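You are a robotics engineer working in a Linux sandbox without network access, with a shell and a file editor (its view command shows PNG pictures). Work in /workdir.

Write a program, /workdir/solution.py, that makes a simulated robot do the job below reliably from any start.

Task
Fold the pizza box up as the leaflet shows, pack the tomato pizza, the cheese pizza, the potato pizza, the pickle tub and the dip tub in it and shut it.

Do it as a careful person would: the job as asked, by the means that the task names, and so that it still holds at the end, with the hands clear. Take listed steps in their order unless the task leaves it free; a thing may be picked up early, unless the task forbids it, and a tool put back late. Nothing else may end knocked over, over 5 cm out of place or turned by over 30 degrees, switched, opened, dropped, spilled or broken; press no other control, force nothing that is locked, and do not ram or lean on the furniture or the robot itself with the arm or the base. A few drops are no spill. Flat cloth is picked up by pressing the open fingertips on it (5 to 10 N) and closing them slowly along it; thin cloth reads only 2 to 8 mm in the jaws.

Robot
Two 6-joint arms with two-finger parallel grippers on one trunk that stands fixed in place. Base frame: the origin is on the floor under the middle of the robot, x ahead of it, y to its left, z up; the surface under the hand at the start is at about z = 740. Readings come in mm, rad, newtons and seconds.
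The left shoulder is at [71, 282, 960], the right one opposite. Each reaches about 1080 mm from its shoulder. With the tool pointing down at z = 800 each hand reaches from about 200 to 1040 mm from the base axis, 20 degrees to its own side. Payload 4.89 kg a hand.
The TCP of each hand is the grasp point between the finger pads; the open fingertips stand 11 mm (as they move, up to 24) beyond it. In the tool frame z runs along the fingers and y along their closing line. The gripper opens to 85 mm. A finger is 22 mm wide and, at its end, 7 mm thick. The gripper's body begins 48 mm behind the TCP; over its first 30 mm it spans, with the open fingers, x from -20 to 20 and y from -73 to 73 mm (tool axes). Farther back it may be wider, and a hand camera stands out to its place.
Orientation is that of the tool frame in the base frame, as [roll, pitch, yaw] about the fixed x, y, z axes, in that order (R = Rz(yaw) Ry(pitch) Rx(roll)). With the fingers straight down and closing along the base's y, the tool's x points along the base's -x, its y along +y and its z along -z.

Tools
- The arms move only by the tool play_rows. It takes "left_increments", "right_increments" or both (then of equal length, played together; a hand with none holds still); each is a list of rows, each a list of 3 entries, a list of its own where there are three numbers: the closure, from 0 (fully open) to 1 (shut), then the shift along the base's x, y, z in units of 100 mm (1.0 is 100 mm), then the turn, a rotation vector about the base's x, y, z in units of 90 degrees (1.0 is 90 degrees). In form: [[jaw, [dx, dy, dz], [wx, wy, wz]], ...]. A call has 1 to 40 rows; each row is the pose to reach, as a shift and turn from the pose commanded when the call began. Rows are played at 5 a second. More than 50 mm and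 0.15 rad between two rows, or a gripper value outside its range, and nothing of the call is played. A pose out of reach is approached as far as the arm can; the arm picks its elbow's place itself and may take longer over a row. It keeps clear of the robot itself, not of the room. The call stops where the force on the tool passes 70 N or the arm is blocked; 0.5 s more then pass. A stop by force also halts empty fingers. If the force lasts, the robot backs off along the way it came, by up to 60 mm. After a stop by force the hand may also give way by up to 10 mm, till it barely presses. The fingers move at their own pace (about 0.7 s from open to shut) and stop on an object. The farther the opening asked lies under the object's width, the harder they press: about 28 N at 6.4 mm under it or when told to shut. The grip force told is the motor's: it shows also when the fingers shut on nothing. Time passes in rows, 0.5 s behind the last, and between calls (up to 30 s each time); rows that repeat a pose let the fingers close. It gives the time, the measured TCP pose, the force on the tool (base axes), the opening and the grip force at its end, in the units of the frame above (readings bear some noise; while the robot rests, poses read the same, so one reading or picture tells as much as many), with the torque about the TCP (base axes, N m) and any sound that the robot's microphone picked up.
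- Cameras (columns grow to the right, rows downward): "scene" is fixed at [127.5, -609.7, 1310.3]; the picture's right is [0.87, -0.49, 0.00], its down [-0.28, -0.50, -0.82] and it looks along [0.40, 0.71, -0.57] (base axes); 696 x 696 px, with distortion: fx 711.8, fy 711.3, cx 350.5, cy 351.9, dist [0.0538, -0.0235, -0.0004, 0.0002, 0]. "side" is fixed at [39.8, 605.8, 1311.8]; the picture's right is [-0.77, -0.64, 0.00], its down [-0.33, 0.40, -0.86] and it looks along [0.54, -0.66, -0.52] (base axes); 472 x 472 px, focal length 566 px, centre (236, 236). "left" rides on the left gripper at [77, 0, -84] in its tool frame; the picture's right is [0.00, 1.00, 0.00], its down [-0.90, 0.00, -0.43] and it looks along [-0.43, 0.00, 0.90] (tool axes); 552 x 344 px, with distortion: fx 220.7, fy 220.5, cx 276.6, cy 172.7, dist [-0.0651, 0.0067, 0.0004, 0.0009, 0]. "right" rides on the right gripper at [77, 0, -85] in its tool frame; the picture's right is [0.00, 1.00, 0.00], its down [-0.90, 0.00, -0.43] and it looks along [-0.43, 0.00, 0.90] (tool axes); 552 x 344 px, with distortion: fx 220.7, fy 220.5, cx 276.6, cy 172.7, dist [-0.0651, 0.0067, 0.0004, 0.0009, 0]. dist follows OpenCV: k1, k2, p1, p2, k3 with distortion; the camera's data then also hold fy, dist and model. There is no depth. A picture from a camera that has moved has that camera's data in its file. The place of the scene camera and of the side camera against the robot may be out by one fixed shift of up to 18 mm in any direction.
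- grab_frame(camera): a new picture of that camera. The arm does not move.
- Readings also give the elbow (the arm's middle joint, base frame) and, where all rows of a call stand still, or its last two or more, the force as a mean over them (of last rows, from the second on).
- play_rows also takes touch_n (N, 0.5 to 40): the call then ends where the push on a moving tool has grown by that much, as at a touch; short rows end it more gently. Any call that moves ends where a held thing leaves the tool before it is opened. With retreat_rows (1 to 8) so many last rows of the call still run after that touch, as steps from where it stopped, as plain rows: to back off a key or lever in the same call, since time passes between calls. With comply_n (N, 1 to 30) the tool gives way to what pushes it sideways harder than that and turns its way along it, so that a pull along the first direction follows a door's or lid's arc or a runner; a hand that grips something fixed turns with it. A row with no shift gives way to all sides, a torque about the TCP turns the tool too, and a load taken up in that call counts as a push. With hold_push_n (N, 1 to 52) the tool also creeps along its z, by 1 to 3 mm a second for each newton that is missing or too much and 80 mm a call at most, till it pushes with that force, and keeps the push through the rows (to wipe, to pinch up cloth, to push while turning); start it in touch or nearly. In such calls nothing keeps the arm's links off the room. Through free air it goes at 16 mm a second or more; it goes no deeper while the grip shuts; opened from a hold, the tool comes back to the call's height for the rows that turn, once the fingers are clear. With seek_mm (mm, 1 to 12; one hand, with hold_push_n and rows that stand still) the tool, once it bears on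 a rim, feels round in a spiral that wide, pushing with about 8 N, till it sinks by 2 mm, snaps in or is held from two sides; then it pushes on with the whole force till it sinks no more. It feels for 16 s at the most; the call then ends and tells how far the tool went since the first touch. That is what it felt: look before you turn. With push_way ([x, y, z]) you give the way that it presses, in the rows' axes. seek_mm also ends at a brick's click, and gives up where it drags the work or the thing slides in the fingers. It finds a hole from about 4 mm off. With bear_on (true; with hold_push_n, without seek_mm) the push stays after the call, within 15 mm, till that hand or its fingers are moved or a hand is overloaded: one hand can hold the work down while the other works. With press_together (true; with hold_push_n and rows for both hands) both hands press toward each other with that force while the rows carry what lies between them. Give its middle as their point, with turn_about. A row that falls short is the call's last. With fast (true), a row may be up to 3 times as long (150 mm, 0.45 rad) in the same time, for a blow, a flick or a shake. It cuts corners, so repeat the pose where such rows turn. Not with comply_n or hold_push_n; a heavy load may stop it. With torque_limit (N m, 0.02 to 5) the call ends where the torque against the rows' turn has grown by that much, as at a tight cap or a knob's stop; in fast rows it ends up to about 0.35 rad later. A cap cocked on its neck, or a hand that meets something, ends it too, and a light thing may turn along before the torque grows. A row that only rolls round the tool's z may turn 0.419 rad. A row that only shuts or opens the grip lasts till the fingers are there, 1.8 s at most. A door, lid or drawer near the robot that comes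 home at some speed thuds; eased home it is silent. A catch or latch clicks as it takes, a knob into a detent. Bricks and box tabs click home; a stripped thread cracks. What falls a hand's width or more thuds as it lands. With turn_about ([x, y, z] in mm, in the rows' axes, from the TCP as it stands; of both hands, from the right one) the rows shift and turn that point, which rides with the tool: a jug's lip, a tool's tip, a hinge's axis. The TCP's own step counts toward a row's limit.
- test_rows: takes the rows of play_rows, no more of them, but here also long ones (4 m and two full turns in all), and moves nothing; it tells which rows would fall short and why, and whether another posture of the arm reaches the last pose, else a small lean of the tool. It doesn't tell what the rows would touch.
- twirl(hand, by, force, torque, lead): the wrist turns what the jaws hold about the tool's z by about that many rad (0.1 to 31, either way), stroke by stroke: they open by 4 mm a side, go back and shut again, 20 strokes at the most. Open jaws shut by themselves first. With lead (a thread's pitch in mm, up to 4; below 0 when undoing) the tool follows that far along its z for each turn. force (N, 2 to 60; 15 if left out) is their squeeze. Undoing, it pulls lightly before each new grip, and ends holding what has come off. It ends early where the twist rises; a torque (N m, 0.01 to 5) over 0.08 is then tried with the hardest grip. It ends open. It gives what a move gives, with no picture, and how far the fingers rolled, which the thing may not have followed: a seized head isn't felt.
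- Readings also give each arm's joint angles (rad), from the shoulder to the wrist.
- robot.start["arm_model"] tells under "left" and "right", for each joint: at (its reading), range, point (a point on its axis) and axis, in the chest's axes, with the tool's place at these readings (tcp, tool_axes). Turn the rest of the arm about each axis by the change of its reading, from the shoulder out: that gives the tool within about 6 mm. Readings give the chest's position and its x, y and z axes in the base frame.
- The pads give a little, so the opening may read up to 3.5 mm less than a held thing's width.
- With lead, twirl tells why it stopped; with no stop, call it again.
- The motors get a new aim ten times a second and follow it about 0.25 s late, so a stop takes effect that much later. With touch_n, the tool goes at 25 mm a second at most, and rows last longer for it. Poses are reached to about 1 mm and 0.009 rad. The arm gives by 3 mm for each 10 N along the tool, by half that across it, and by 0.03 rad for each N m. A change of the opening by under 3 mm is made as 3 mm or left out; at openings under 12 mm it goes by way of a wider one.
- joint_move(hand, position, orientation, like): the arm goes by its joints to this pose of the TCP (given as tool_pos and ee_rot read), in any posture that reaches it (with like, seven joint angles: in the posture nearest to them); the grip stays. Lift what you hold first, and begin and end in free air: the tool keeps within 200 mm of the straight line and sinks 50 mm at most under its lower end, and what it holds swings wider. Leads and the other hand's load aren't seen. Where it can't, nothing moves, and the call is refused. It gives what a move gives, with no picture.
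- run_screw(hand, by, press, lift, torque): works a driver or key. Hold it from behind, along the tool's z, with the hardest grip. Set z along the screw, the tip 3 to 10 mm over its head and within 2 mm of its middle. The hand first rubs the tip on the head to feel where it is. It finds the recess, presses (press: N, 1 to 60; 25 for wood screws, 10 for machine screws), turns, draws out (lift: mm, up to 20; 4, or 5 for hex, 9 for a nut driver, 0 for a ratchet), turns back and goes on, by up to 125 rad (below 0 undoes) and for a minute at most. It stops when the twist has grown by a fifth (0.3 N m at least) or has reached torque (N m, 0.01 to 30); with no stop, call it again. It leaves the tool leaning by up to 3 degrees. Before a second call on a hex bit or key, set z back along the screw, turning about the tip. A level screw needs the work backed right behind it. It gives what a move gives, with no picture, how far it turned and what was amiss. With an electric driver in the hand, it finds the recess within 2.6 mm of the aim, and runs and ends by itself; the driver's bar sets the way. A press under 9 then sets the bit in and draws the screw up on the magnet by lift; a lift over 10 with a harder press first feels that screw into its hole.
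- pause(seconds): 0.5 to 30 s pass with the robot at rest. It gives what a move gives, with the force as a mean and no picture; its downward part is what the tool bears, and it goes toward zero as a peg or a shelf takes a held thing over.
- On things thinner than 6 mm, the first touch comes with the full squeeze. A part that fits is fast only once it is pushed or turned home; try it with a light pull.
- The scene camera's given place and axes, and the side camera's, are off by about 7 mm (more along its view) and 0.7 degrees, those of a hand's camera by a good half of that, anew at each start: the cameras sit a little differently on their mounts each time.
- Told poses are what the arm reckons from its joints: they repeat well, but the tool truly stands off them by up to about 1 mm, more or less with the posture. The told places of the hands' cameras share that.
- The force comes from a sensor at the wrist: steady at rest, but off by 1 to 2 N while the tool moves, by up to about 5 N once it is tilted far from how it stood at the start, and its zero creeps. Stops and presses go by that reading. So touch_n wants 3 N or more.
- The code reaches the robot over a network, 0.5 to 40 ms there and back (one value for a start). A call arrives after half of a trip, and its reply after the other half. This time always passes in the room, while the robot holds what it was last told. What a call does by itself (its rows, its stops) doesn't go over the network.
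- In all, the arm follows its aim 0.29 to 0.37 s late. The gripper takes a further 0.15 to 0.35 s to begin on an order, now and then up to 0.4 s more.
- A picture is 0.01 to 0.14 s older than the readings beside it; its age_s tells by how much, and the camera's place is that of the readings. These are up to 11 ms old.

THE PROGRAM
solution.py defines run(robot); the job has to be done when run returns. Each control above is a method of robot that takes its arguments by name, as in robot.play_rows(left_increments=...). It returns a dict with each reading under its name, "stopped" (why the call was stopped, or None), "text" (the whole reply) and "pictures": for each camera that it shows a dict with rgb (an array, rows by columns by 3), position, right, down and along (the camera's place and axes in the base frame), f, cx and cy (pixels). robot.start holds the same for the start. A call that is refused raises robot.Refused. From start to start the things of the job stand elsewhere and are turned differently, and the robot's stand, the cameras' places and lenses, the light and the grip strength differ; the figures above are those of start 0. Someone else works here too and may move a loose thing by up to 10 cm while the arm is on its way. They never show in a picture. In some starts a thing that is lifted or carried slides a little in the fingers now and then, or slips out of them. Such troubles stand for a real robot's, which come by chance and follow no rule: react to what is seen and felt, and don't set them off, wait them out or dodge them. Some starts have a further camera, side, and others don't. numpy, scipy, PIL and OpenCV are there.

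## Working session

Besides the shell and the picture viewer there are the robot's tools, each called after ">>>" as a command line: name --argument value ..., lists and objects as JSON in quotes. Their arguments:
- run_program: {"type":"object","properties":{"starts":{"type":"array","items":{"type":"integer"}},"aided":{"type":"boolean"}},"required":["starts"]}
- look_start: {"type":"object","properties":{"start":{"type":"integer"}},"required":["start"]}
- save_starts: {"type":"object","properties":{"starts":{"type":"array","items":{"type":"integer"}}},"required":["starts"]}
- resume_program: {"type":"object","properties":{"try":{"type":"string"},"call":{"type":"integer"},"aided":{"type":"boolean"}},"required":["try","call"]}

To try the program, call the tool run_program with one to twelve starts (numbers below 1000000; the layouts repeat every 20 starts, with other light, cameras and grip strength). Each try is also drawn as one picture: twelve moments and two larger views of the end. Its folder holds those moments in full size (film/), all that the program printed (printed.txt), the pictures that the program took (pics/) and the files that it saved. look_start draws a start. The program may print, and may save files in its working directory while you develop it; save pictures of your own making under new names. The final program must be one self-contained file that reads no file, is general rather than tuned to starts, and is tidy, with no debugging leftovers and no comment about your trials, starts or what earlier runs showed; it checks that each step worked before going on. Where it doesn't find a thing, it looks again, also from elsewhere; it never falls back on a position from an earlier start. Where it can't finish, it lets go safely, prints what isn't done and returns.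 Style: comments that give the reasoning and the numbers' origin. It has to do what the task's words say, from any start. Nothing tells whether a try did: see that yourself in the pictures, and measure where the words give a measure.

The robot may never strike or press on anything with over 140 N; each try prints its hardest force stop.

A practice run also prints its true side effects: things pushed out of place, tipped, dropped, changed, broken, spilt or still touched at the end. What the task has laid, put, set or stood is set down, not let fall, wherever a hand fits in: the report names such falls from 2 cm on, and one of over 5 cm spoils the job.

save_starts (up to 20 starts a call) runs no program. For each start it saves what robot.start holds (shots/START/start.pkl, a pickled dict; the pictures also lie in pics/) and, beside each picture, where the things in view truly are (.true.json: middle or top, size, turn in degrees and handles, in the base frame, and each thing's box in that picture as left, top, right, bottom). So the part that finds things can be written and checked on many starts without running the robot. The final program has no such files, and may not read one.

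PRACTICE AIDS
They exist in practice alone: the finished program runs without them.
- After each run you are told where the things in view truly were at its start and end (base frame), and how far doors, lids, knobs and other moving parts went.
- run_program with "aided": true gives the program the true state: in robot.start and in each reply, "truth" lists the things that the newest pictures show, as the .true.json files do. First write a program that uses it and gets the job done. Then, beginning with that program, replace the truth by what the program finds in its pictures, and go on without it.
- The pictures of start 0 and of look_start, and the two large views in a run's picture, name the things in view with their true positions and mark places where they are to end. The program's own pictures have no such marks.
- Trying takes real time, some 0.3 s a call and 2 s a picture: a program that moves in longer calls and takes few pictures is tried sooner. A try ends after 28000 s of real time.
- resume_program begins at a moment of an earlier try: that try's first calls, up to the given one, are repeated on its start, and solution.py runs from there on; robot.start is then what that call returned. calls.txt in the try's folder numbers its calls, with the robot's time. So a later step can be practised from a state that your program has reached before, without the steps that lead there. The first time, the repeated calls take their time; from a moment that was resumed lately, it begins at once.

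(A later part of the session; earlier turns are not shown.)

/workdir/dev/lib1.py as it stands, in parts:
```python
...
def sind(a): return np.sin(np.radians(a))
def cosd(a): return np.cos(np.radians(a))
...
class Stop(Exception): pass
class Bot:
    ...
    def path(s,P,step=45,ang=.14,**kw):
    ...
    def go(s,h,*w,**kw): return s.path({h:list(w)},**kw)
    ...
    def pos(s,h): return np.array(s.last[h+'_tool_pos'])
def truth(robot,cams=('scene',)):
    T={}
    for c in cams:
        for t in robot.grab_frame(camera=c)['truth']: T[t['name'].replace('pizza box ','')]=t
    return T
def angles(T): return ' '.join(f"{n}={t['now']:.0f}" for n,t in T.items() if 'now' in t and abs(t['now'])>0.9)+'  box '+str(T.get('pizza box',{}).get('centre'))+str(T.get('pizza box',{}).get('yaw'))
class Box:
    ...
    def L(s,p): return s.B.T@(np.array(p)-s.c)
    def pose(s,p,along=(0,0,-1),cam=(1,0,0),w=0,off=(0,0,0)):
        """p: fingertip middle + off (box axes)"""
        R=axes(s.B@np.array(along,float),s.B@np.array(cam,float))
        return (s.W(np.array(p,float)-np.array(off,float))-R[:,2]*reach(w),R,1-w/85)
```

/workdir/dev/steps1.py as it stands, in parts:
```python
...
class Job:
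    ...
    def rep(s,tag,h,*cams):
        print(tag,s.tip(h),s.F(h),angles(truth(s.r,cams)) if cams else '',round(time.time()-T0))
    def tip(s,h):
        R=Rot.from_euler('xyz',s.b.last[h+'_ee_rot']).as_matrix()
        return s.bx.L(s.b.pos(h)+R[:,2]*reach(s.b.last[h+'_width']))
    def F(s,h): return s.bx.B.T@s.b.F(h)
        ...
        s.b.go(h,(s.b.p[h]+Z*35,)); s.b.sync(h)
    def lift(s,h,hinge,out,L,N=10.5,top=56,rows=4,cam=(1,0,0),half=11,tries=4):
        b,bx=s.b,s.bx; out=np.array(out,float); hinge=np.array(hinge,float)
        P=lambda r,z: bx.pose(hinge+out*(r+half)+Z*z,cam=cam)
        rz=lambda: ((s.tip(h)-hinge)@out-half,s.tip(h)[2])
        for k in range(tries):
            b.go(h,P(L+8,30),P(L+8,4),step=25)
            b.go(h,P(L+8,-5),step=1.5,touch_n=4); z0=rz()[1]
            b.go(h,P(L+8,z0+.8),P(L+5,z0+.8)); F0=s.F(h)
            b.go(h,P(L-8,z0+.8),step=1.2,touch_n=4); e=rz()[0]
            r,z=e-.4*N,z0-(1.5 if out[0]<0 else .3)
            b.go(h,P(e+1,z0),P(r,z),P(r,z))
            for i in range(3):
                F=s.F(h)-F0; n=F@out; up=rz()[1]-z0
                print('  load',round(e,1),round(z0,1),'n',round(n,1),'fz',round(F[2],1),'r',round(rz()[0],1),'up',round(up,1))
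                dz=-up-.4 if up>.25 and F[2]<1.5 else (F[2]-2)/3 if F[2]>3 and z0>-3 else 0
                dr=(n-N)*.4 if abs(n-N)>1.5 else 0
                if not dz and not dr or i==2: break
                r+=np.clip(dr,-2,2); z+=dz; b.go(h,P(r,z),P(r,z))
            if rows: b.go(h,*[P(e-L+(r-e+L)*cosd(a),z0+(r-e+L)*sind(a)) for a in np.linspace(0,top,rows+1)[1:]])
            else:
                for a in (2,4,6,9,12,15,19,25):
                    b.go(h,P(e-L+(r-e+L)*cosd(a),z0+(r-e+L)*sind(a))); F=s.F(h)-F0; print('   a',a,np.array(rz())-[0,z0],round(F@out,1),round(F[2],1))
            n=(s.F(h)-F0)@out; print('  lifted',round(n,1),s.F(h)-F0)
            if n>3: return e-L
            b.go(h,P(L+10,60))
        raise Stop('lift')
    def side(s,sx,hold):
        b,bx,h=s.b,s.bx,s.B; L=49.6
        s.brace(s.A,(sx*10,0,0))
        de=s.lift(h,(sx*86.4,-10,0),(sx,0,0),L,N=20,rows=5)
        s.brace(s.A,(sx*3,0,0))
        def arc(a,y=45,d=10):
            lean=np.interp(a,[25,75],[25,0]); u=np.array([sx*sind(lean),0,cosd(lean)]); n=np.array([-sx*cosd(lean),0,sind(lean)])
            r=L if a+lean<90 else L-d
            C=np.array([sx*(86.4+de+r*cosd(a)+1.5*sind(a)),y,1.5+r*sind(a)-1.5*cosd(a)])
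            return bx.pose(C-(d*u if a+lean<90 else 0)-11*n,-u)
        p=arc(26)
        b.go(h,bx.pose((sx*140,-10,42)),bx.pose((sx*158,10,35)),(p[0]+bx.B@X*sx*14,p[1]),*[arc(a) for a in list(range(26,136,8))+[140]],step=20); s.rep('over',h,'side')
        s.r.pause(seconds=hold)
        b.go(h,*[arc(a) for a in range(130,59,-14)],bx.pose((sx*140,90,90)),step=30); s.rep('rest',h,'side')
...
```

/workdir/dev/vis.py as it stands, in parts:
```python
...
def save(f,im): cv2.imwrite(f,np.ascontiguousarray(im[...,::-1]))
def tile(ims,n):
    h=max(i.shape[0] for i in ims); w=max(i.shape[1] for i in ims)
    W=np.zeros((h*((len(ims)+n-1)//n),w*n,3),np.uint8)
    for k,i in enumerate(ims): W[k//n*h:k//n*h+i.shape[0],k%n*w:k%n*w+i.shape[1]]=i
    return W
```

View /workdir/runs/016_start6/film.png

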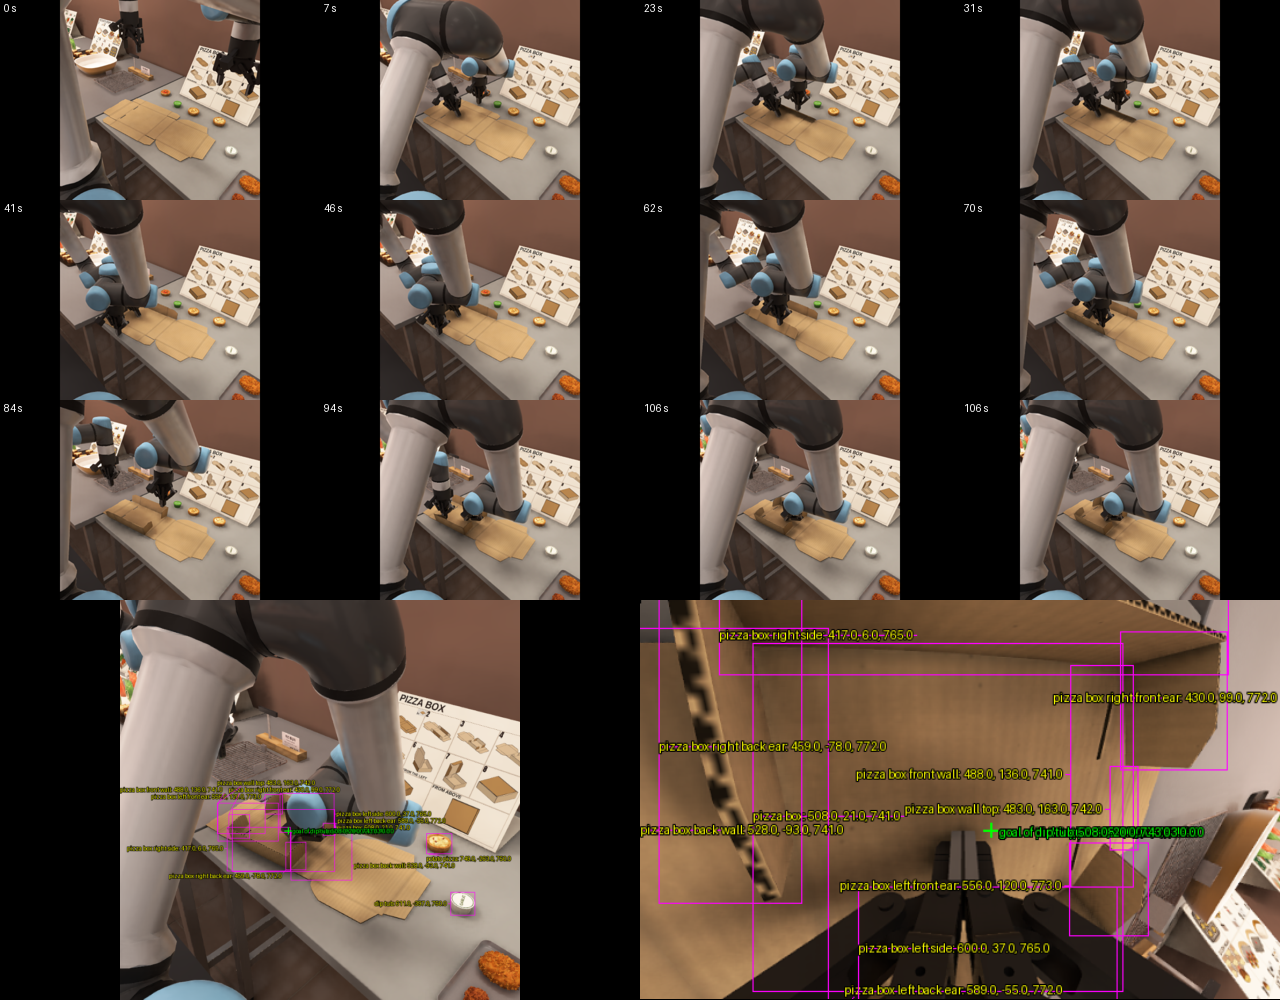

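```bash
cd /workdir; cat > dev/steps2.py <<'E'
def chain(a1,a2,a3,rho):
    """point on the inner wall's outer face, (y,z)"""
    d=lambda A: np.array([-cosd(A),sind(A)]); A=a1+a2+a3
    return np.array([-91.6,1.5])+48.9*d(a1)+6.9*d(a1+a2)+rho*d(A)+1.5*np.array([-sind(A),-cosd(A)])
def front(s,look=True):
    b,bx,h=s.b,s.bx,s.A
    de=s.lift(h,(0,-91.6,0),(0,-1,0),104.4,N=9,top=65,rows=7,half=6.5)
    print('de',de)
    def at(p,w): return bx.pose((0,p[0]-w/2-de,p[1]),w=w)
    def rise(a): return at(chain(a,0,0,48.6)-(13,15),50)
    b.go(h,bx.pose((0,-175,90)),bx.pose((0,-200,75)),bx.pose((0,-235,55),w=50),step=25)
    if look: s.rep('lifted',h,h,'side')
    p=rise(30)
    b.go(h,(p[0]-bx.B@Y*14,),*[rise(a) for a in range(30,91,6)],step=20)
    if look: s.rep('up',h,h,'side')
    def roll(k):
        corner=(13,6) if k<45 else (7,0) if k<90 else (0,0)
        rho=np.interp(k,[0,44.9,45,89.9,90,180],[40,40,33,36,30,36])
        p=chain(91,k/2,k/2,rho)-corner
        w=min(60,p[0]+93.1+np.interp(k,[95,140],[22,0])) if k>=90 else 50
        return at(p,w)
    for K in (range(10,61,10),range(70,101,10),range(105,131,5),range(135,161,5)):
        b.go(h,*[roll(k) for k in K],step=8)
        if look: s.rep('roll %d'%K[-1],h,h,'side'); print(b.last['left_width'])
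    b.go(h,bx.pose((0,-88.3-de,14),w=16),bx.pose((0,-88.3-de,14)),(None,),(None,),step=3)
    s.rep('pinched',h,h,'side'); print(b.last[h+'_width'],b.last[h+'_grip_force'])
    b.go(h,bx.pose((0,-88.3-de,20),w=40),(None,),(None,),bx.pose((0,-88.3-de,120),w=40))
    s.rep('free',h,h,'side')
E
cat dev/lib1.py dev/steps1.py dev/steps2.py > solution.py; cat >> solution.py <<'E'
def run(robot):
    j=Job(robot,truth(robot,('side','left'))); b,bx=j.b,j.bx
    front(j)
E
sed -i 's/^def angles(T).*/def angles(T): return " ".join("".join(w[0] for w in n.split()[:-1])+n.split()[-1][:4]+"=%.0f"%t["now"] for n,t in sorted(T.items()) if "now" in t and abs(t["now"])>0.9)+" box "+str(T.get("pizza box",{}).get("centre"))+str(T.get("pizza box",{}).get("yaw"))/' dev/lib1.py solution.py
```

```text
(no output)
```

>>> resume_program --try "016_start6" --call 53 --aided true

```text
start 6: the program crashed; ended at 158 s after 38 calls; force stops 0; side effects: pz box is still touched; picture: runs/017_start6/film.png
truly, at the start (base frame, mm): pizza box middle [509.0, 21.0, 741.0], turned -170.0 degrees; tomato pizza middle [765.0, 108.0, 750.0], turned 124.0 degrees; pizza box inside top [510.0, 20.0, 743.0], turned -170.0 degrees; cheese pizza middle [728.0, -128.0, 750.0], turned 83.0 degrees; potato pizza middle [749.0, -263.0, 750.0], turned 123.0 degrees; pickle tub middle [718.0, -27.0, 750.0], turned 129.0 degrees; dip tub middle [611.0, -397.0, 750.0], turned 17.0 degrees; pizza box lid flap middle [566.0, -308.0, 741.0], turned to 0.0 degrees (shut 90.0, open 0.0); pizza box front wall middle [490.0, 136.0, 741.0], turned to -0.0 degrees (shut 90.0, open 0.0); pizza box left front ear middle [599.0, 156.0, 741.0], turned to -0.0 degrees (shut 90.0, open 0.0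); small croquette middle [520.0, -515.0, 759.0], turned -90.0 degrees; pizza box wall top middle [485.0, 164.0, 741.0], turned to -0.0 degrees (shut 90.0, open 0.0); pizza box inner wall middle [480.0, 191.0, 741.0], turned to 0.0 degrees (shut 90.0, open 0.0); pizza box left side middle [619.0, 40.0, 741.0], turned to 0.0 degrees (shut 90.0, open 0.0); pizza box lid middle [548.0, -203.0, 741.0], turned to 0.0 degrees (shut 90.0, open 0.0); chicken bite middle [442.0, -510.0, 758.0], turned -90.0 degrees
truly, at the end (base frame, mm): pizza box middle [509.0, 22.0, 741.0], turned -170.0 degrees; tomato pizza middle [765.0, 108.0, 750.0], turned 124.0 degrees; pizza box inside top [509.0, 20.0, 743.0], turned -170.0 degrees; cheese pizza middle [728.0, -128.0, 750.0], turned 83.0 degrees; potato pizza middle [749.0, -263.0, 750.0], turned 123.0 degrees; pickle tub middle [718.0, -27.0, 750.0], turned 129.0 degrees; dip tub middle [611.0, -397.0, 750.0], turned 17.0 degrees; pizza box left back ear middle [589.0, -55.0, 772.0], turned to 87.7 degrees (shut 90.0, open 0.0); pizza box back wall middle [529.0, -93.0, 741.0], turned to 0.2 degrees (shut 90.0, open 0.0); pizza box right back ear middle [460.0, -78.0, 772.0], turned to 87.6 degrees (shut 90.0, open 0.0); pizza box inner wall middle [479.0, 191.0, 742.0], turned to 0.0 degrees (shut 90.0, open 0.0); pizza box left side middle [600.0, 38.0, 765.0], turned to 75.0 degrees (shut 90.0, open 0.0); pizza box right side middle [418.0, 6.0, 765.0], turned to 76.4 degrees (shut 90.0, open 0.0); pizza box wall top middle [484.0, 164.0, 742.0], turned to -0.0 degrees (shut 90.0, open 0.0); pizza box front wall middle [488.0, 136.0, 741.0], turned to -0.0 degrees (shut 90.0, open 0.0); pizza box left front ear middle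 [557.0, 120.0, 773.0], turned to 89.1 degrees (shut 90.0, open 0.0)
truly, parts that move: pizza box lid flap turns from 90 (shut) to 0 (open) degrees: 0 at the start, 0 to 0 on the way, 0 at the end; pizza box front wall turns from 90 (shut) to 0 (open) degrees: -0 at the start, -0 to -0 on the way, -0 at the end; pizza box left front ear turns from 90 (shut) to 0 (open) degrees: -0 at the start, -2.2 to 167.2 on the way, 89.1 at the end; pizza box wall top turns from 90 (shut) to 0 (open) degrees: -0 at the start, -0 to -0 on the way, -0 at the end; pizza box inner wall turns from 90 (shut) to 0 (open) degrees: 0 at the start, 0 to 0 on the way, 0 at the end; pizza box left side turns from 90 (shut) to 0 (open) degrees: 0 at the start, 0 to 135.4 on the way, 75 at the end; pizza box lid turns from 90 (shut) to 0 (open) degrees: 0 at the start, 0 to 0 on the way, -0 at the end; pizza box right side turns from 90 (shut) to 0 (open) degrees: 0 at the start, 0 to 137.4 on the way, 76.4 at the end
  load 100.8 0.1 n 5.9 fz 11.0 r 99.5 up 1.9
  load 100.8 0.1 n 1.3 fz 5.2 r 96.7 up 2.7
  load 100.8 0.1 n 1.6 fz 3.6 r 95.0 up 2.5
  lifted 0.2 [ 0.5 -0.2  1.4]
  load 100.3 0.0 n 6.4 fz 13.2 r 99.3 up 2.0
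  load 100.3 0.0 n 1.6 fz 4.2 r 96.9 up 2.6
  load 100.3 0.0 n 1.0 fz 2.7 r 94.8 up 2.8
  lifted -0.3 [0.2 0.3 0.7]
  load 101.1 -0.2 n 5.4 fz 10.2 r 99.6 up 2.1
  load 101.1 -0.2 n 3.2 fz 7.1 r 97.4 up 3.0
  load 101.1 -0.2 n 1.5 fz 2.7 r 94.9 up 3.0
  lifted 0.7 [-0.2 -0.7  0. ]
  load 100.8 0.0 n 5.8 fz 9.3 r 99.3 up 2.0
  load 100.8 0.0 n 3.8 fz 6.2 r 97.6 up 2.5
  load 100.8 0.0 n 1.4 fz 2.6 r 94.9 up 2.7
  lifted 0.0 [ 0.1 -0.   0.1]
Traceback (most recent call last):
  File "solution.py", line 173, in run
    front(j)
    ~~~~~^^^
  File "solution.py", line 149, in front
    de=s.lift(h,(0,-91.6,0),(0,-1,0),104.4,N=9,top=65,rows=7,half=6.5)
  File "solution.py", line 121, in lift
    raise Stop('lift')
<run_path>.Stop: lift
```

```bash
cd /workdir; python3 - <<'E'
s=open('dev/steps2.py').read()
s=s.replace("N=9,top=65,rows=7,half=6.5)","N=10,top=65,rows=7,cam=(0,-1,0),tries=2)").replace("    print('de',de)\n","    print('de',de); de=0\n")
s=s.replace("b.go(h,bx.pose((0,-175,90)),bx.pose((0,-200,75)),bx.pose((0,-235,55),w=50),step=25)","b.go(h,bx.pose((0,-180,90),cam=(0,-1,0)),bx.pose((0,-215,75),cam=(0,-1,0)),bx.pose((0,-240,55),w=50),step=25)")
open('dev/steps2.py','w').write(s)
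E
cat dev/lib1.py dev/steps1.py dev/steps2.py > solution.py; cat >> solution.py <<'E'
def run(robot):
    j=Job(robot,truth(robot,('side','left'))); b,bx=j.b,j.bx
    front(j)
E
```

```text
(no output)
```

>>> resume_program --try "016_start6" --call 53 --aided true

```text
start 6: the program crashed; ended at 133 s after 19 calls; force stops 0; side effects: pz box is still touched; picture: runs/018_start6/film.png
truly, at the start (base frame, mm): pizza box middle [509.0, 21.0, 741.0], turned -170.0 degrees; tomato pizza middle [765.0, 108.0, 750.0], turned 124.0 degrees; pizza box inside top [510.0, 20.0, 743.0], turned -170.0 degrees; cheese pizza middle [728.0, -128.0, 750.0], turned 83.0 degrees; potato pizza middle [749.0, -263.0, 750.0], turned 123.0 degrees; pickle tub middle [718.0, -27.0, 750.0], turned 129.0 degrees; dip tub middle [611.0, -397.0, 750.0], turned 17.0 degrees; pizza box lid flap middle [566.0, -308.0, 741.0], turned to 0.0 degrees (shut 90.0, open 0.0); pizza box front wall middle [490.0, 136.0, 741.0], turned to -0.0 degrees (shut 90.0, open 0.0); pizza box left front ear middle [599.0, 156.0, 741.0], turned to -0.0 degrees (shut 90.0, open 0.0); small croquette middle [520.0, -515.0, 759.0], turned -90.0 degrees; pizza box wall top middle [485.0, 164.0, 741.0], turned to -0.0 degrees (shut 90.0, open 0.0); pizza box inner wall middle [480.0, 191.0, 741.0], turned to 0.0 degrees (shut 90.0, open 0.0); pizza box left side middle [619.0, 40.0, 741.0], turned to 0.0 degrees (shut 90.0, open 0.0); pizza box lid middle [548.0, -203.0, 741.0], turned to 0.0 degrees (shut 90.0, open 0.0); chicken bite middle [442.0, -510.0, 758.0], turned -90.0 degrees
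truly, at the end (base frame, mm): pizza box middle [509.0, 21.0, 741.0], turned -170.0 degrees; tomato pizza middle [765.0, 108.0, 750.0], turned 124.0 degrees; pizza box inside top [509.0, 19.0, 743.0], turned -170.0 degrees; cheese pizza middle [728.0, -128.0, 750.0], turned 83.0 degrees; potato pizza middle [749.0, -263.0, 750.0], turned 123.0 degrees; pickle tub middle [718.0, -27.0, 750.0], turned 129.0 degrees; dip tub middle [611.0, -397.0, 750.0], turned 17.0 degrees; pizza box left back ear middle [589.0, -56.0, 772.0], turned to 87.7 degrees (shut 90.0, open 0.0); pizza box back wall middle [529.0, -94.0, 741.0], turned to 0.2 degrees (shut 90.0, open 0.0); pizza box right back ear middle [460.0, -78.0, 772.0], turned to 87.6 degrees (shut 90.0, open 0.0); pizza box inner wall middle [479.0, 190.0, 742.0], turned to -1.0 degrees (shut 90.0, open 0.0); pizza box left side middle [600.0, 37.0, 765.0], turned to 75.0 degrees (shut 90.0, open 0.0); pizza box right side middle [418.0, 5.0, 765.0], turned to 76.4 degrees (shut 90.0, open 0.0); pizza box wall top middle [484.0, 163.0, 742.0], turned to -1.2 degrees (shut 90.0, open 0.0); pizza box front wall middle [489.0, 135.0, 742.0], turned to 1.1 degrees (shut 90.0, open 0.0); pizza box left front ear middle [557.0, 119.0, 773.0], turned to 89.2 degrees (shut 90.0, open 0.0)
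truly, parts that move: pizza box lid flap turns from 90 (shut) to 0 (open) degrees: 0 at the start, 0 to 0 on the way, 0 at the end; pizza box front wall turns from 90 (shut) to 0 (open) degrees: -0 at the start, -0 to 1.1 on the way, 1.1 at the end; pizza box left front ear turns from 90 (shut) to 0 (open) degrees: -0 at the start, -0 to 89.2 on the way, 89.2 at the end; pizza box wall top turns from 90 (shut) to 0 (open) degrees: -0 at the start, -1.2 to -0 on the way, -1.2 at the end; pizza box inner wall turns from 90 (shut) to 0 (open) degrees: 0 at the start, -1 to 0 on the way, -1 at the end; pizza box left side turns from 90 (shut) to 0 (open) degrees: 0 at the start, 0 to 75 on the way, 75 at the end; pizza box lid turns from 90 (shut) to 0 (open) degrees: 0 at the start, 0 to 0 on the way, 0 at the end; pizza box left back ear turns from 90 (shut) to 0 (open) degrees: 87.7 at the start, 87.7 to 87.7 on the way, 87.7 at the end
  load 103.1 0.1 n 12.2 fz 2.0 r 103.0 up 0.1
  load 103.1 0.1 n 9.1 fz 1.8 r 102.9 up 0.0
  lifted 0.6 [ 0.8 -0.6 -0.5]
  load 102.9 0.0 n 13.0 fz 2.0 r 102.7 up 0.1
  load 102.9 0.0 n 7.6 fz 1.5 r 102.6 up 0.0
  load 102.9 0.0 n 11.7 fz 1.7 r 102.6 up 0.1
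  lifted 0.6 [-0.3 -0.6 -0.3]
Traceback (most recent call last):
  File "solution.py", line 173, in run
    front(j)
    ~~~~~^^^
  File "solution.py", line 149, in front
    de=s.lift(h,(0,-91.6,0),(0,-1,0),104.4,N=10,top=65,rows=7,cam=(0,-1,0),tries=2)
  File "solution.py", line 121, in lift
    raise Stop('lift')
<run_path>.Stop: lift
```

```bash
cd /workdir; python3 - <<'E'
s=open('dev/steps1.py').read()
s=s.replace("for a in (2,4,6,9,12,15,19,25):","for a in (1,2,4,7,10,14,19,25,32,40):").replace("round(F@out,1),round(F[2],1))","round(F@out,1),round(F[2],1),angles(truth(s.r,[h])))")
open('dev/steps1.py','w').write(s)
E
cat dev/lib1.py dev/steps1.py dev/steps2.py > solution.py; cat >> solution.py <<'E'
def run(robot):
    j=Job(robot,truth(robot,('side','left'))); b,bx=j.b,j.bx
    j.lift(j.A,(0,-91.6,0),(0,-1,0),103,N=7,top=65,rows=0,cam=(0,-1,0),tries=1)
E
```

```text
(no output)
```

>>> resume_program --try "016_start6" --call 53 --aided true

```text
start 6: the program crashed; ended at 126 s after 29 calls; force stops 0; side effects: pz box is still touched; picture: runs/019_start6/film.png
truly, at the start (base frame, mm): pizza box middle [509.0, 21.0, 741.0], turned -170.0 degrees; tomato pizza middle [765.0, 108.0, 750.0], turned 124.0 degrees; pizza box inside top [510.0, 20.0, 743.0], turned -170.0 degrees; cheese pizza middle [728.0, -128.0, 750.0], turned 83.0 degrees; potato pizza middle [749.0, -263.0, 750.0], turned 123.0 degrees; pickle tub middle [718.0, -27.0, 750.0], turned 129.0 degrees; dip tub middle [611.0, -397.0, 750.0], turned 17.0 degrees; pizza box lid flap middle [566.0, -308.0, 741.0], turned to 0.0 degrees (shut 90.0, open 0.0); pizza box front wall middle [490.0, 136.0, 741.0], turned to -0.0 degrees (shut 90.0, open 0.0);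 pizza box left front ear middle [599.0, 156.0, 741.0], turned to -0.0 degrees (shut 90.0, open 0.0); small croquette middle [520.0, -515.0, 759.0], turned -90.0 degrees; pizza box wall top middle [485.0, 164.0, 741.0], turned to -0.0 degrees (shut 90.0, open 0.0); pizza box inner wall middle [480.0, 191.0, 741.0], turned to 0.0 degrees (shut 90.0, open 0.0); pizza box left side middle [619.0, 40.0, 741.0], turned to 0.0 degrees (shut 90.0, open 0.0); pizza box lid middle [548.0, -203.0, 741.0], turned to 0.0 degrees (shut 90.0, open 0.0); chicken bite middle [442.0, -510.0, 758.0], turned -90.0 degrees
truly, at the end (base frame, mm): pizza box middle [508.0, 21.0, 741.0], turned -170.0 degrees; tomato pizza middle [765.0, 108.0, 750.0], turned 124.0 degrees; pizza box inside top [509.0, 20.0, 743.0], turned -170.0 degrees; cheese pizza middle [728.0, -128.0, 750.0], turned 83.0 degrees; potato pizza middle [749.0, -263.0, 750.0], turned 123.0 degrees; pickle tub middle [718.0, -27.0, 750.0], turned 129.0 degrees; dip tub middle [611.0, -397.0, 750.0], turned 17.0 degrees; pizza box left back ear middle [589.0, -55.0, 772.0], turned to 87.7 degrees (shut 90.0, open 0.0); pizza box back wall middle [529.0, -93.0, 741.0], turned to 0.2 degrees (shut 90.0, open 0.0); pizza box right back ear middle [459.0, -78.0, 772.0], turned to 87.6 degrees (shut 90.0, open 0.0); pizza box inner wall middle [479.0, 190.0, 742.0], turned to 0.3 degrees (shut 90.0, open 0.0); pizza box left side middle [600.0, 37.0, 765.0], turned to 75.0 degrees (shut 90.0, open 0.0); pizza box right side middle [418.0, 5.0, 765.0], turned to 76.4 degrees (shut 90.0, open 0.0); pizza box wall top middle [483.0, 163.0, 742.0], turned to 0.3 degrees (shut 90.0, open 0.0); pizza box front wall middle [488.0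, 136.0, 742.0], turned to 0.4 degrees (shut 90.0, open 0.0); pizza box left front ear middle [557.0, 120.0, 773.0], turned to 89.2 degrees (shut 90.0, open 0.0)
truly, parts that move: pizza box lid flap turns from 90 (shut) to 0 (open) degrees: 0 at the start, 0 to 0 on the way, 0 at the end; pizza box front wall turns from 90 (shut) to 0 (open) degrees: -0 at the start, -0 to 11.1 on the way, 0.4 at the end; pizza box left front ear turns from 90 (shut) to 0 (open) degrees: -0 at the start, -0 to 89.2 on the way, 89.2 at the end; pizza box wall top turns from 90 (shut) to 0 (open) degrees: -0 at the start, -0 to 8.1 on the way, 0.3 at the end; pizza box inner wall turns from 90 (shut) to 0 (open) degrees: 0 at the start, 0 to 7.2 on the way, 0.3 at the end; pizza box left side turns from 90 (shut) to 0 (open) degrees: 0 at the start, 0 to 75 on the way, 75 at the end; pizza box lid turns from 90 (shut) to 0 (open) degrees: 0 at the start, 0 to 0 on the way, 0 at the end; pizza box left back ear turns from 90 (shut) to 0 (open) degrees: 87.7 at the start, 87.7 to 87.7 on the way, 87.7 at the end
  load 103.2 0.0 n 9.0 fz 3.2 r 103.1 up 0.0
  load 103.2 0.0 n 7.4 fz 1.2 r 103.1 up 0.0
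   a 1 [103.2   1.5] 6.9 0.5 lbear=88 lside=75 rbear=88 rfear=87 rside=76 box [508.0, 21.0, 741.0]-170.0
   a 2 [103.1   3.4] 6.6 0.2 fwall=2 lbear=88 lside=75 rbear=88 rfear=87 rside=76 box [508.0, 21.0, 741.0]-170.0
   a 4 [102.9   7. ] 6.4 0.6 fwall=3 lbear=88 lside=75 rbear=88 rfear=87 rside=76 wtop=1 box [508.0, 21.0, 741.0]-170.0
   a 7 [102.3  11.9] 6.4 -0.5 fwall=4 iwall=2 lbear=88 lside=75 rbear=88 rfear=87 rside=76 wtop=2 box [508.0, 21.0, 741.0]-170.0
   a 10 [101.3  17.5] 6.0 0.6 fwall=6 iwall=3 lbear=88 lside=75 rbear=88 rfear=87 rside=76 wtop=4 box [508.0, 21.0, 741.0]-170.0
   a 14 [99.8 24.1] 6.9 0.5 fwall=8 iwall=6 lbear=88 lside=75 rbear=88 rfear=87 rside=76 wtop=7 box [508.0, 21.0, 741.0]-170.0
   a 19 [97.3 32.6] 5.3 -0.9 fwall=11 iwall=7 lbear=88 lside=75 rbear=88 rfear=87 rside=76 wtop=8 box [508.0, 21.0, 741.0]-170.0
   a 25 [91.8 42.6] -0.4 -0.1 lbear=88 lside=75 rbear=88 rfear=87 rside=76 box [508.0, 21.0, 741.0]-170.0
   a 32 [86.  53.6] 0.1 -0.2 lbear=88 lside=75 rbear=88 rfear=87 rside=76 box [508.0, 21.0, 741.0]-170.0
   a 40 [77.5 65.1] 0.4 0.2 lbear=88 lside=75 rbear=88 rfear=87 rside=76 box [508.0, 21.0, 741.0]-170.0
  lifted 0.4 [ 0.4 -0.4  0.2]
Traceback (most recent call last):
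  File "solution.py", line 173, in run
    j.lift(j.A,(0,-91.6,0),(0,-1,0),103,N=7,top=65,rows=0,cam=(0,-1,0),tries=1)
    ~~~~~~^^^^^^^^^^^^^^^^^^^^^^^^^^^^^^^^^^^^^^^^^^^^^^^^^^^^^^^^^^^^^^^^^^^^^
  File "solution.py", line 121, in lift
    raise Stop('lift')
<run_path>.Stop: lift
```

```bash
cd /workdir
cat dev/lib1.py dev/steps1.py > solution.py; cat >> solution.py <<'E'
def run(robot):
    j=Job(robot,truth(robot,('side','left'))); b,bx=j.b,j.bx; h=j.A
    for lean in (8,16,24,34,45):
        u=np.array([0,sind(lean),-cosd(lean)]); c=np.array([0,cosd(lean),sind(lean)])
        P=lambda y,z: bx.pose((0,y,z),u,w=85,off=-42.5*c)
        def edge():
            R=Rot.from_euler('xyz',b.last[h+'_ee_rot']).as_matrix(); yy=R[:,1]*np.sign(R[:,1]@bx.B@c)
            return bx.L(b.pos(h)+R[:,2]*10.7-yy*42.6)
        b.go(h,P(-205,30),P(-205,9),step=25)
        b.go(h,P(-205,-5),step=1.5,touch_n=4); z0=edge()[2]; print('lean',lean,'edge height',edge(),j.F(h))
        if lean<20: continue
        b.go(h,P(-200,z0+1),P(-197,z0+.5),P(-197,z0-1))
        for y in (-194,-192,-190,-188,-186):
            b.go(h,P(y,z0-1)); print(' ',y,edge(),j.F(h),angles(truth(robot,[h])).replace('lbear=88 lside=75 rbear=88 rfear=87 rside=76',''))
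            if j.F(h)[1]<-15: break
        b.go(h,P(-198,z0+1),P(-205,10))
E
```

```text
(no output)
```

>>> resume_program --try "016_start6" --call 53 --aided true

```text
start 6: the program ran to its end; ended at 143 s after 48 calls; force stops 0; side effects: pz box is still touched; picture: runs/020_start6/film.png
truly, at the start (base frame, mm): pizza box middle [509.0, 21.0, 741.0], turned -170.0 degrees; tomato pizza middle [765.0, 108.0, 750.0], turned 124.0 degrees; pizza box inside top [510.0, 20.0, 743.0], turned -170.0 degrees; cheese pizza middle [728.0, -128.0, 750.0], turned 83.0 degrees; potato pizza middle [749.0, -263.0, 750.0], turned 123.0 degrees; pickle tub middle [718.0, -27.0, 750.0], turned 129.0 degrees; dip tub middle [611.0, -397.0, 750.0], turned 17.0 degrees; pizza box lid flap middle [566.0, -308.0, 741.0], turned to 0.0 degrees (shut 90.0, open 0.0); pizza box front wall middle [490.0, 136.0, 741.0], turned to -0.0 degrees (shut 90.0, open 0.0); pizza box left front ear middle [599.0, 156.0, 741.0], turned to -0.0 degrees (shut 90.0, open 0.0); small croquette middle [520.0, -515.0, 759.0], turned -90.0 degrees; pizza box wall top middle [485.0, 164.0, 741.0], turned to -0.0 degrees (shut 90.0, open 0.0); pizza box inner wall middle [480.0, 191.0, 741.0], turned to 0.0 degrees (shut 90.0, open 0.0); pizza box left side middle [619.0, 40.0, 741.0], turned to 0.0 degrees (shut 90.0, open 0.0); pizza box lid middle [548.0, -203.0, 741.0], turned to 0.0 degrees (shut 90.0, open 0.0); chicken bite middle [442.0, -510.0, 758.0], turned -90.0 degrees
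truly, at the end (base frame, mm): pizza box middle [509.0, 22.0, 741.0], turned -170.0 degrees; tomato pizza middle [765.0, 108.0, 750.0], turned 124.0 degrees; pizza box inside top [509.0, 20.0, 743.0], turned -170.0 degrees; cheese pizza middle [728.0, -128.0, 750.0], turned 83.0 degrees; potato pizza middle [749.0, -263.0, 750.0], turned 123.0 degrees; pickle tub middle [718.0, -27.0, 750.0], turned 129.0 degrees; dip tub middle [611.0, -397.0, 750.0], turned 17.0 degrees; pizza box inner wall middle [479.0, 191.0, 742.0], turned to -0.0 degrees (shut 90.0, open 0.0); pizza box wall top middle [484.0, 164.0, 742.0], turned to -0.0 degrees (shut 90.0, open 0.0); pizza box front wall middle [488.0, 136.0, 741.0], turned to -0.0 degrees (shut 90.0, open 0.0); pizza box left back ear middle [589.0, -55.0, 772.0], turned to 87.7 degrees (shut 90.0, open 0.0); pizza box back wall middle [529.0, -93.0, 741.0], turned to 0.2 degrees (shut 90.0, open 0.0); pizza box right back ear middle [460.0, -78.0, 772.0], turned to 87.6 degrees (shut 90.0, open 0.0); pizza box left side middle [600.0, 38.0, 765.0], turned to 75.0 degrees (shut 90.0, open 0.0); pizza box right side middle [418.0, 6.0, 765.0], turned to 76.4 degrees (shut 90.0, open 0.0); pizza box right front ear middle [430.0, 99.0, 772.0], turned to 86.6 degrees (shut 90.0, open 0.0)
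truly, parts that move: pizza box lid flap turns from 90 (shut) to 0 (open) degrees: 0 at the start, 0 to 0 on the way, 0 at the end; pizza box front wall turns from 90 (shut) to 0 (open) degrees: -0 at the start, -0 to -0 on the way, -0 at the end; pizza box left front ear turns from 90 (shut) to 0 (open) degrees: -0 at the start, -0 to 89.2 on the way, 89.2 at the end; pizza box wall top turns from 90 (shut) to 0 (open) degrees: -0 at the start, -0 to -0 on the way, -0 at the end; pizza box inner wall turns from 90 (shut) to 0 (open) degrees: 0 at the start, 0 to 0 on the way, -0 at the end; pizza box left side turns from 90 (shut) to 0 (open) degrees: 0 at the start, 0 to 75 on the way, 75 at the end; pizza box lid turns from 90 (shut) to 0 (open) degrees: 0 at the start, 0 to 0 on the way, 0 at the end; pizza box left back ear turns from 90 (shut) to 0 (open) degrees: 87.7 at the start, 87.7 to 87.7 on the way, 87.7 at the end
lean 8 edge height [   0.2 -205.6    0.8] [-0.2  0.5  0.7]
lean 16 edge height [  -0.2 -205.5    1.5] [0.4 0.7 1. ]
lean 24 edge height [  -0.3 -204.2    2.2] [ 0.4 -0.1  1.7]
  -194 [  -0.6 -194.6    2. ] [-0.1 -0.9  2.6] lbear=88 lfear=89 lside=75 rbear=88 rfear=87 box [508.0, 22.0, 741.0]-170.0
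  -192 [  -0.5 -193.2    2.7] [ 0.6 -2.5  4.5] lbear=88 lfear=89 lside=75 rbear=88 rfear=87 box [508.0, 22.0, 741.0]-170.0
  -190 [  -0.7 -191.3    3.1] [ 0.6 -3.6  6.1] lbear=88 lfear=89 lside=75 rbear=88 rfear=87 box [508.0, 22.0, 741.0]-170.0
  -188 [  -0.3 -189.4    3.3] [-0.8 -3.1  5.5] lbear=88 lfear=89 lside=75 rbear=88 rfear=87 box [508.0, 22.0, 741.0]-170.0
  -186 [  -0.3 -187.9    3.5] [ 0.8 -3.5  5.4] lbear=88 lfear=89 lside=75 rbear=88 rfear=87 box [508.0, 22.0, 741.0]-170.0
lean 34 edge height [   0.2 -204.9    3.4] [0.8 0.2 1.9]
  -194 [  -0.1 -195.2    2.8] [ 1.3 -1.9  4.4]  box [508.0, 22.0, 741.0]-170.0
  -192 [   0.  -193.3    3.1] [ 1.4 -2.   3.9] lbear=88 lfear=89 lside=75 rbear=88 rfear=87 box [508.0, 22.0, 741.0]-170.0
  -190 [  -0.  -191.5    2.9] [ 0.6 -2.5  4. ] lbear=88 lfear=89 lside=75 rbear=88 rfear=87 box [508.0, 22.0, 741.0]-170.0
  -188 [   0.1 -189.4    2.4] [ 1.  -1.7  3.4] lbear=88 lfear=89 lside=75 rbear=88 rfear=87 box [508.0, 22.0, 741.0]-170.0
  -186 [   0.3 -187.4    2.1] [ 1.4 -2.3  4.3] lbear=88 lfear=89 lside=75 rbear=88 rfear=87 box [508.0, 22.0, 741.0]-170.0
lean 45 edge height [   0.4 -205.2    4.3] [ 0.9 -0.7  1.1]
  -194 [  -0.7 -194.4    3.8] [ 0.9 -1.8  2.9]  box [508.0, 22.0, 741.0]-170.0
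  -192 [  -0.4 -192.7    3.6] [ 1.3 -1.7  2.9]  box [509.0, 22.0, 741.0]-170.0
  -190 [  -0.5 -190.6    3.5] [ 1.2 -1.7  2.9]  box [509.0, 22.0, 741.0]-170.0
  -188 [  -0.6 -188.7    3.4] [ 0.7 -2.3  2.4]  box [509.0, 22.0, 741.0]-170.0
  -186 [  -0.5 -186.5    3.3] [ 0.5 -2.   2.9] lbear=88 lfear=89 lside=75 rbear=88 rfear=87 box [509.0, 22.0, 741.0]-170.0
```

```bash
cd /workdir
python3 - <<'E'
s=open('dev/steps1.py').read()
a=s.index("    def lift("); e=s.index("    def side(")
s=s[:a]+'''    def bite(s,h,edge,out,N,cam=(1,0,0)):
        """returns P(shift): pose pressing on the edge, edge offset"""
        b,bx=s.b,s.bx; out=np.array(out,float); edge=np.array(edge,float)
        P=lambda r,z: bx.pose(edge+out*(r+11)+Z*z,cam=cam)
        rz=lambda: ((s.tip(h)-edge)@out-11,s.tip(h)[2])
        b.go(h,P(8,30),P(8,4),step=25)
        b.go(h,P(8,-5),step=1.5,touch_n=4); z0=rz()[1]
        b.go(h,P(8,z0+.8),P(5,z0+.8)); F0=s.F(h)
        b.go(h,P(-8,z0+.8),step=1.2,touch_n=4); e=rz()[0]
        away=(bx.B@out)[0]
        r,z=e-.4*N,z0-.3-.08*N*away
        b.go(h,P(e+1,z0),P(r,z),P(r,z))
        for i in range(3):
            F=s.F(h)-F0; n=F@out; up=rz()[1]-z0
            print('  load',round(e,1),round(z0,1),'n',round(n,1),'fz',round(F[2],1),'r',round(rz()[0],1),'up',round(up,1))
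            dz=-up-.4 if up>.25 and F[2]<1.5 else (F[2]-2)/3 if F[2]>3 and z0>-3 else 0
            dr=(n-N)*.3 if abs(n-N)>.14*N else 0
            if not dz and not dr or i==2: break
            r+=np.clip(dr,-2,2); z+=dz; b.go(h,P(r,z),P(r,z))
        return e,r,z0,F0
    def lift(s,h,hinge,out,L,N=20,top=56,rows=5,cam=(1,0,0),tries=3):
        b,bx=s.b,s.bx; out=np.array(out,float); hinge=np.array(hinge,float)
        P=lambda r,z: bx.pose(hinge+out*(r+11)+Z*z,cam=cam)
        for k in range(tries):
            e,r,z0,F0=s.bite(h,hinge+out*L,out,N,cam)
            b.go(h,*[P(e+(r-e+L)*cosd(a),z0+(r-e+L)*sind(a)) for a in np.linspace(0,top,rows+1)[1:]])
            n=(s.F(h)-F0)@out; print('  lifted',round(n,1),s.F(h)-F0)
            if n>3: return e
            b.go(h,P(L+10,60))
        raise Stop('lift')
    def swing(s,h,y0,y,half,N,top,back,rows,sx=-1):
        """lift a panel hinged at y0 by its side edge at y"""
        b,bx=s.b,s.bx
        for k in range(3):
            e,r,z0,F0=s.bite(h,(sx*half,y,0),(sx,0,0),N)
            P=lambda a,r=r: bx.pose((sx*(half+11+r),y0+(y-y0)*cosd(a),z0+abs(y-y0)*sind(a)))
            b.go(h,*[P(a) for a in np.linspace(0,top,rows+1)[1:]])
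            n=(s.F(h)-F0)[0]*sx; print('  swung',round(n,1),s.F(h)-F0); s.rep('swung',h,h)
            if n>.4*N:
                b.go(h,*[P(a) for a in np.linspace(top,back,4)[1:]],P(back,12)); return e
            b.go(h,P(top,12))
        raise Stop('swing')
'''+s[e:]
open('dev/steps1.py','w').write(s)
s=open('dev/steps2.py').read()
a=s.index("    de=s.lift"); e=s.index("    def at(")
s=s[:a]+"    s.swing(h,-91.6,-184,82.5,9,70,40,10); de=0\n"+s[e:]
s=s.replace("b.go(h,bx.pose((0,-180,90),cam=(0,-1,0)),bx.pose((0,-215,75),cam=(0,-1,0)),bx.pose((0,-240,55),w=50),step=25)","b.go(h,bx.pose((-105,-215,60)),bx.pose((0,-245,55),w=50),step=25)").replace("48.6","47.2")
open('dev/steps2.py','w').write(s)
E
cat dev/lib1.py dev/steps1.py dev/steps2.py > solution.py; cat >> solution.py <<'E'
def run(robot):
    j=Job(robot,truth(robot,('side','left'))); b,bx=j.b,j.bx
    j.n=45; b.go(j.B,*[(None,)]*3,hold_push_n=45,bear_on=True,push_way=[0,0,-1])
    front(j)
E
```

```text
(no output)
```

>>> resume_program --try "016_start6" --call 53 --aided true

```text
start 6: the program crashed; ended at 142 s after 33 calls; force stops 0; side effects: pz box is still touched; pz box inner is still touched; picture: runs/021_start6/film.png
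truly, at the start (base frame, mm): pizza box middle [509.0, 21.0, 741.0], turned -170.0 degrees; tomato pizza middle [765.0, 108.0, 750.0], turned 124.0 degrees; pizza box inside top [510.0, 20.0, 743.0], turned -170.0 degrees; cheese pizza middle [728.0, -128.0, 750.0], turned 83.0 degrees; potato pizza middle [749.0, -263.0, 750.0], turned 123.0 degrees; pickle tub middle [718.0, -27.0, 750.0], turned 129.0 degrees; dip tub middle [611.0, -397.0, 750.0], turned 17.0 degrees; pizza box lid flap middle [566.0, -308.0, 741.0], turned to 0.0 degrees (shut 90.0, open 0.0); pizza box front wall middle [490.0, 136.0, 741.0], turned to -0.0 degrees (shut 90.0, open 0.0); pizza box left front ear middle [599.0, 156.0, 741.0], turned to -0.0 degrees (shut 90.0, open 0.0); small croquette middle [520.0, -515.0, 759.0], turned -90.0 degrees; pizza box wall top middle [485.0, 164.0, 741.0], turned to -0.0 degrees (shut 90.0, open 0.0); pizza box inner wall middle [480.0, 191.0, 741.0], turned to 0.0 degrees (shut 90.0, open 0.0); pizza box left side middle [619.0, 40.0, 741.0], turned to 0.0 degrees (shut 90.0, open 0.0); pizza box lid middle [548.0, -203.0, 741.0], turned to 0.0 degrees (shut 90.0, open 0.0); chicken bite middle [442.0, -510.0, 758.0], turned -90.0 degrees
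truly, at the end (base frame, mm): pizza box middle [508.0, 22.0, 741.0], turned -170.0 degrees; tomato pizza middle [765.0, 108.0, 750.0], turned 124.0 degrees; pizza box inside top [509.0, 20.0, 743.0], turned -170.0 degrees; cheese pizza middle [728.0, -128.0, 750.0], turned 83.0 degrees; potato pizza middle [749.0, -263.0, 750.0], turned 123.0 degrees; pickle tub middle [718.0, -27.0, 750.0], turned 129.0 degrees; dip tub middle [611.0, -397.0, 750.0], turned 17.0 degrees; pizza box wall top middle [492.0, 114.0, 791.0], turned to 88.2 degrees (shut 90.0, open 0.0); pizza box inner wall middle [497.0, 87.0, 792.0], turned to 6.0 degrees (shut 90.0, open 0.0); pizza box front wall middle [492.0, 115.0, 766.0], turned to 83.6 degrees (shut 90.0, open 0.0); pizza box left front ear middle [551.0, 115.0, 767.0], turned to 97.9 degrees (shut 90.0, open 0.0); pizza box right front ear middle [436.0, 96.0, 767.0], turned to 94.6 degrees (shut 90.0, open 0.0); pizza box left back ear middle [583.0, -55.0, 767.0], turned to 87.7 degrees (shut 90.0, open 0.0); pizza box right back ear middle [465.0, -77.0, 767.0], turned to 87.6 degrees (shut 90.0, open 0.0); pizza box back wall middle [529.0, -93.0, 741.0], turned to 0.3 degrees (shut 90.0, open 0.0); pizza box left side middle [594.0, 37.0, 766.0], turned to 87.9 degrees (shut 90.0, open 0.0)
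truly, parts that move: pizza box lid flap turns from 90 (shut) to 0 (open) degrees: 0 at the start, 0 to 0 on the way, 0 at the end; pizza box front wall turns from 90 (shut) to 0 (open) degrees: -0 at the start, -0 to 95.4 on the way, 83.6 at the end; pizza box left front ear turns from 90 (shut) to 0 (open) degrees: -0 at the start, -0 to 116.6 on the way, 97.9 at the end; pizza box wall top turns from 90 (shut) to 0 (open) degrees: -0 at the start, -0 to 91.3 on the way, 88.2 at the end; pizza box inner wall turns from 90 (shut) to 0 (open) degrees: 0 at the start, 0 to 13.4 on the way, 6 at the end; pizza box left side turns from 90 (shut) to 0 (open) degrees: 0 at the start, 0 to 89.1 on the way, 87.9 at the end; pizza box lid turns from 90 (shut) to 0 (open) degrees: 0 at the start, 0 to 0 on the way, 0 at the end; pizza box left back ear turns from 90 (shut) to 0 (open) degrees: 87.7 at the start, 87.7 to 87.7 on the way, 87.7 at the end
  load -0.4 -0.1 n 10.2 fz 1.8 r -0.7 up 0.1
  swung 8.3 [-8.3 -1.2 -0.3]
swung [ -91.6 -124.3   85.9] [-8.5 -1.5  0.1] fwall=66 iwall=4 lbear=88 lfear=89 lside=75 rbear=88 rside=76 wtop=6 box [508.0, 22.0, 741.0]-170.0 37
lifted [   0.3 -245.1   54.6] [-0.2  0.7  0. ] iwall=1 lbear=88 lfear=89 lside=75 rbear=88 rfear=87 rside=76 wtop=1 box [508.0, 22.0, 741.0]-170.0 48
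up [   0.8 -131.2   88.6] [ 0.2 -1.2  0. ] fwall=85 iwall=5 lbear=88 lside=75 rbear=88 rfear=88 rside=76 wtop=6 box [508.0, 22.0, 741.0]-170.0 56
roll 60 [  0.1 -90.1  75.4] [-1.5 -0.2  5.6] fwall=95 iwall=13 lbear=88 lfear=113 lside=74 rbear=88 rfear=117 wtop=31 box [508.0, 22.0, 741.0]-170.0 62
50.3
roll 100 [ -0.2 -81.5  53.6] [0.  2.4 6.8] fwall=90 iwall=13 lbear=88 lfear=117 lside=80 rbear=88 rfear=116 wtop=67 box [508.0, 22.0, 741.0]-170.0 68
61.2
roll 130 [ -0.3 -78.2  35.4] [-0.4  0.1  7.8] fwall=89 iwall=8 lbear=88 lfear=110 lside=84 rbear=88 rfear=108 wtop=75 box [508.0, 22.0, 741.0]-170.0 75
43.7
roll 160 [ -0.5 -80.4  25. ] [ 0.4  2.3 11.7] fwall=88 iwall=11 lbear=88 lfear=106 lside=85 rbear=88 rfear=104 wtop=76 box [508.0, 22.0, 741.0]-170.0 82
42.9
pinched [ -0.7 -87.5  19.1] [0.2 0.9 8.4] fwall=80 iwall=10 lbear=88 lfear=96 lside=89 rbear=88 rfear=93 wtop=91 box [508.0, 22.0, 741.0]-170.0 99
44.5 6.0
Traceback (most recent call last):
  File "solution.py", line 189, in run
    front(j)
    ~~~~~^^^
  File "solution.py", line 184, in front
    b.go(h,bx.pose((0,-88.3-de,20),w=40),(None,),(None,),bx.pose((0,-88.3-de,120),w=40))
    ~~~~^^^^^^^^^^^^^^^^^^^^^^^^^^^^^^^^^^^^^^^^^^^^^^^^^^^^^^^^^^^^^^^^^^^^^^^^^^^^^^^^
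  File "solution.py", line 52, in go
    def go(s,h,*w,**kw): return s.path({h:list(w)},**kw)
                                ~~~~~~^^^^^^^^^^^^^^^^^^
  File "solution.py", line 44, in path
    if 'as much' not in s.last['stopped']: raise Stop(s.last['stopped'])
                                           ^^^^^^^^^^^^^^^^^^^^^^^^^^^^^
<run_path>.Stop: stopped in row 3 (left hand): the held thing left the tool; the commanded pose is now the measured one
```

```bash
cd /workdir; ls runs/021_start6/pics/*.png | tr '\n' ' '; cat >> dev/vis.py <<'E'
def sheet(files,n,out='/workdir/pics/v.png',scale=1,crop=None):
    ims=[cv2.imread(f)[...,::-1] for f in files]
    if crop: ims=[i[crop[1]:crop[3],crop[0]:crop[2]] for i in ims]
    save(out,tile([cv2.resize(i,None,fx=scale,fy=scale,interpolation=cv2.INTER_CUBIC if scale>1 else cv2.INTER_AREA) for i in ims],n))
E
python3 -c "
import sys; sys.path.insert(0,'dev'); from vis import *
f=sorted(glob.glob('runs/021_start6/pics/*left.png'))[-6:]; print(f); sheet(f,2)"
```

```text
runs/021_start6/pics/070_side.png runs/021_start6/pics/071_left.png runs/021_start6/pics/081_left.png runs/021_start6/pics/084_left.png runs/021_start6/pics/085_side.png runs/021_start6/pics/088_left.png runs/021_start6/pics/089_side.png runs/021_start6/pics/091_left.png runs/021_start6/pics/092_side.png runs/021_start6/pics/094_left.png runs/021_start6/pics/095_side.png runs/021_start6/pics/097_left.png runs/021_start6/pics/098_side.png runs/021_start6/pics/101_left.png runs/021_start6/pics/102_side.png runs/021_start6/pics/104_left.png runs/021_start6/pics/105_side.png ['runs/021_start6/pics/088_left.png', 'runs/021_start6/pics/091_left.png', 'runs/021_start6/pics/094_left.png', 'runs/021_start6/pics/097_left.png', 'runs/021_start6/pics/101_left.png', 'runs/021_start6/pics/104_left.png']
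```

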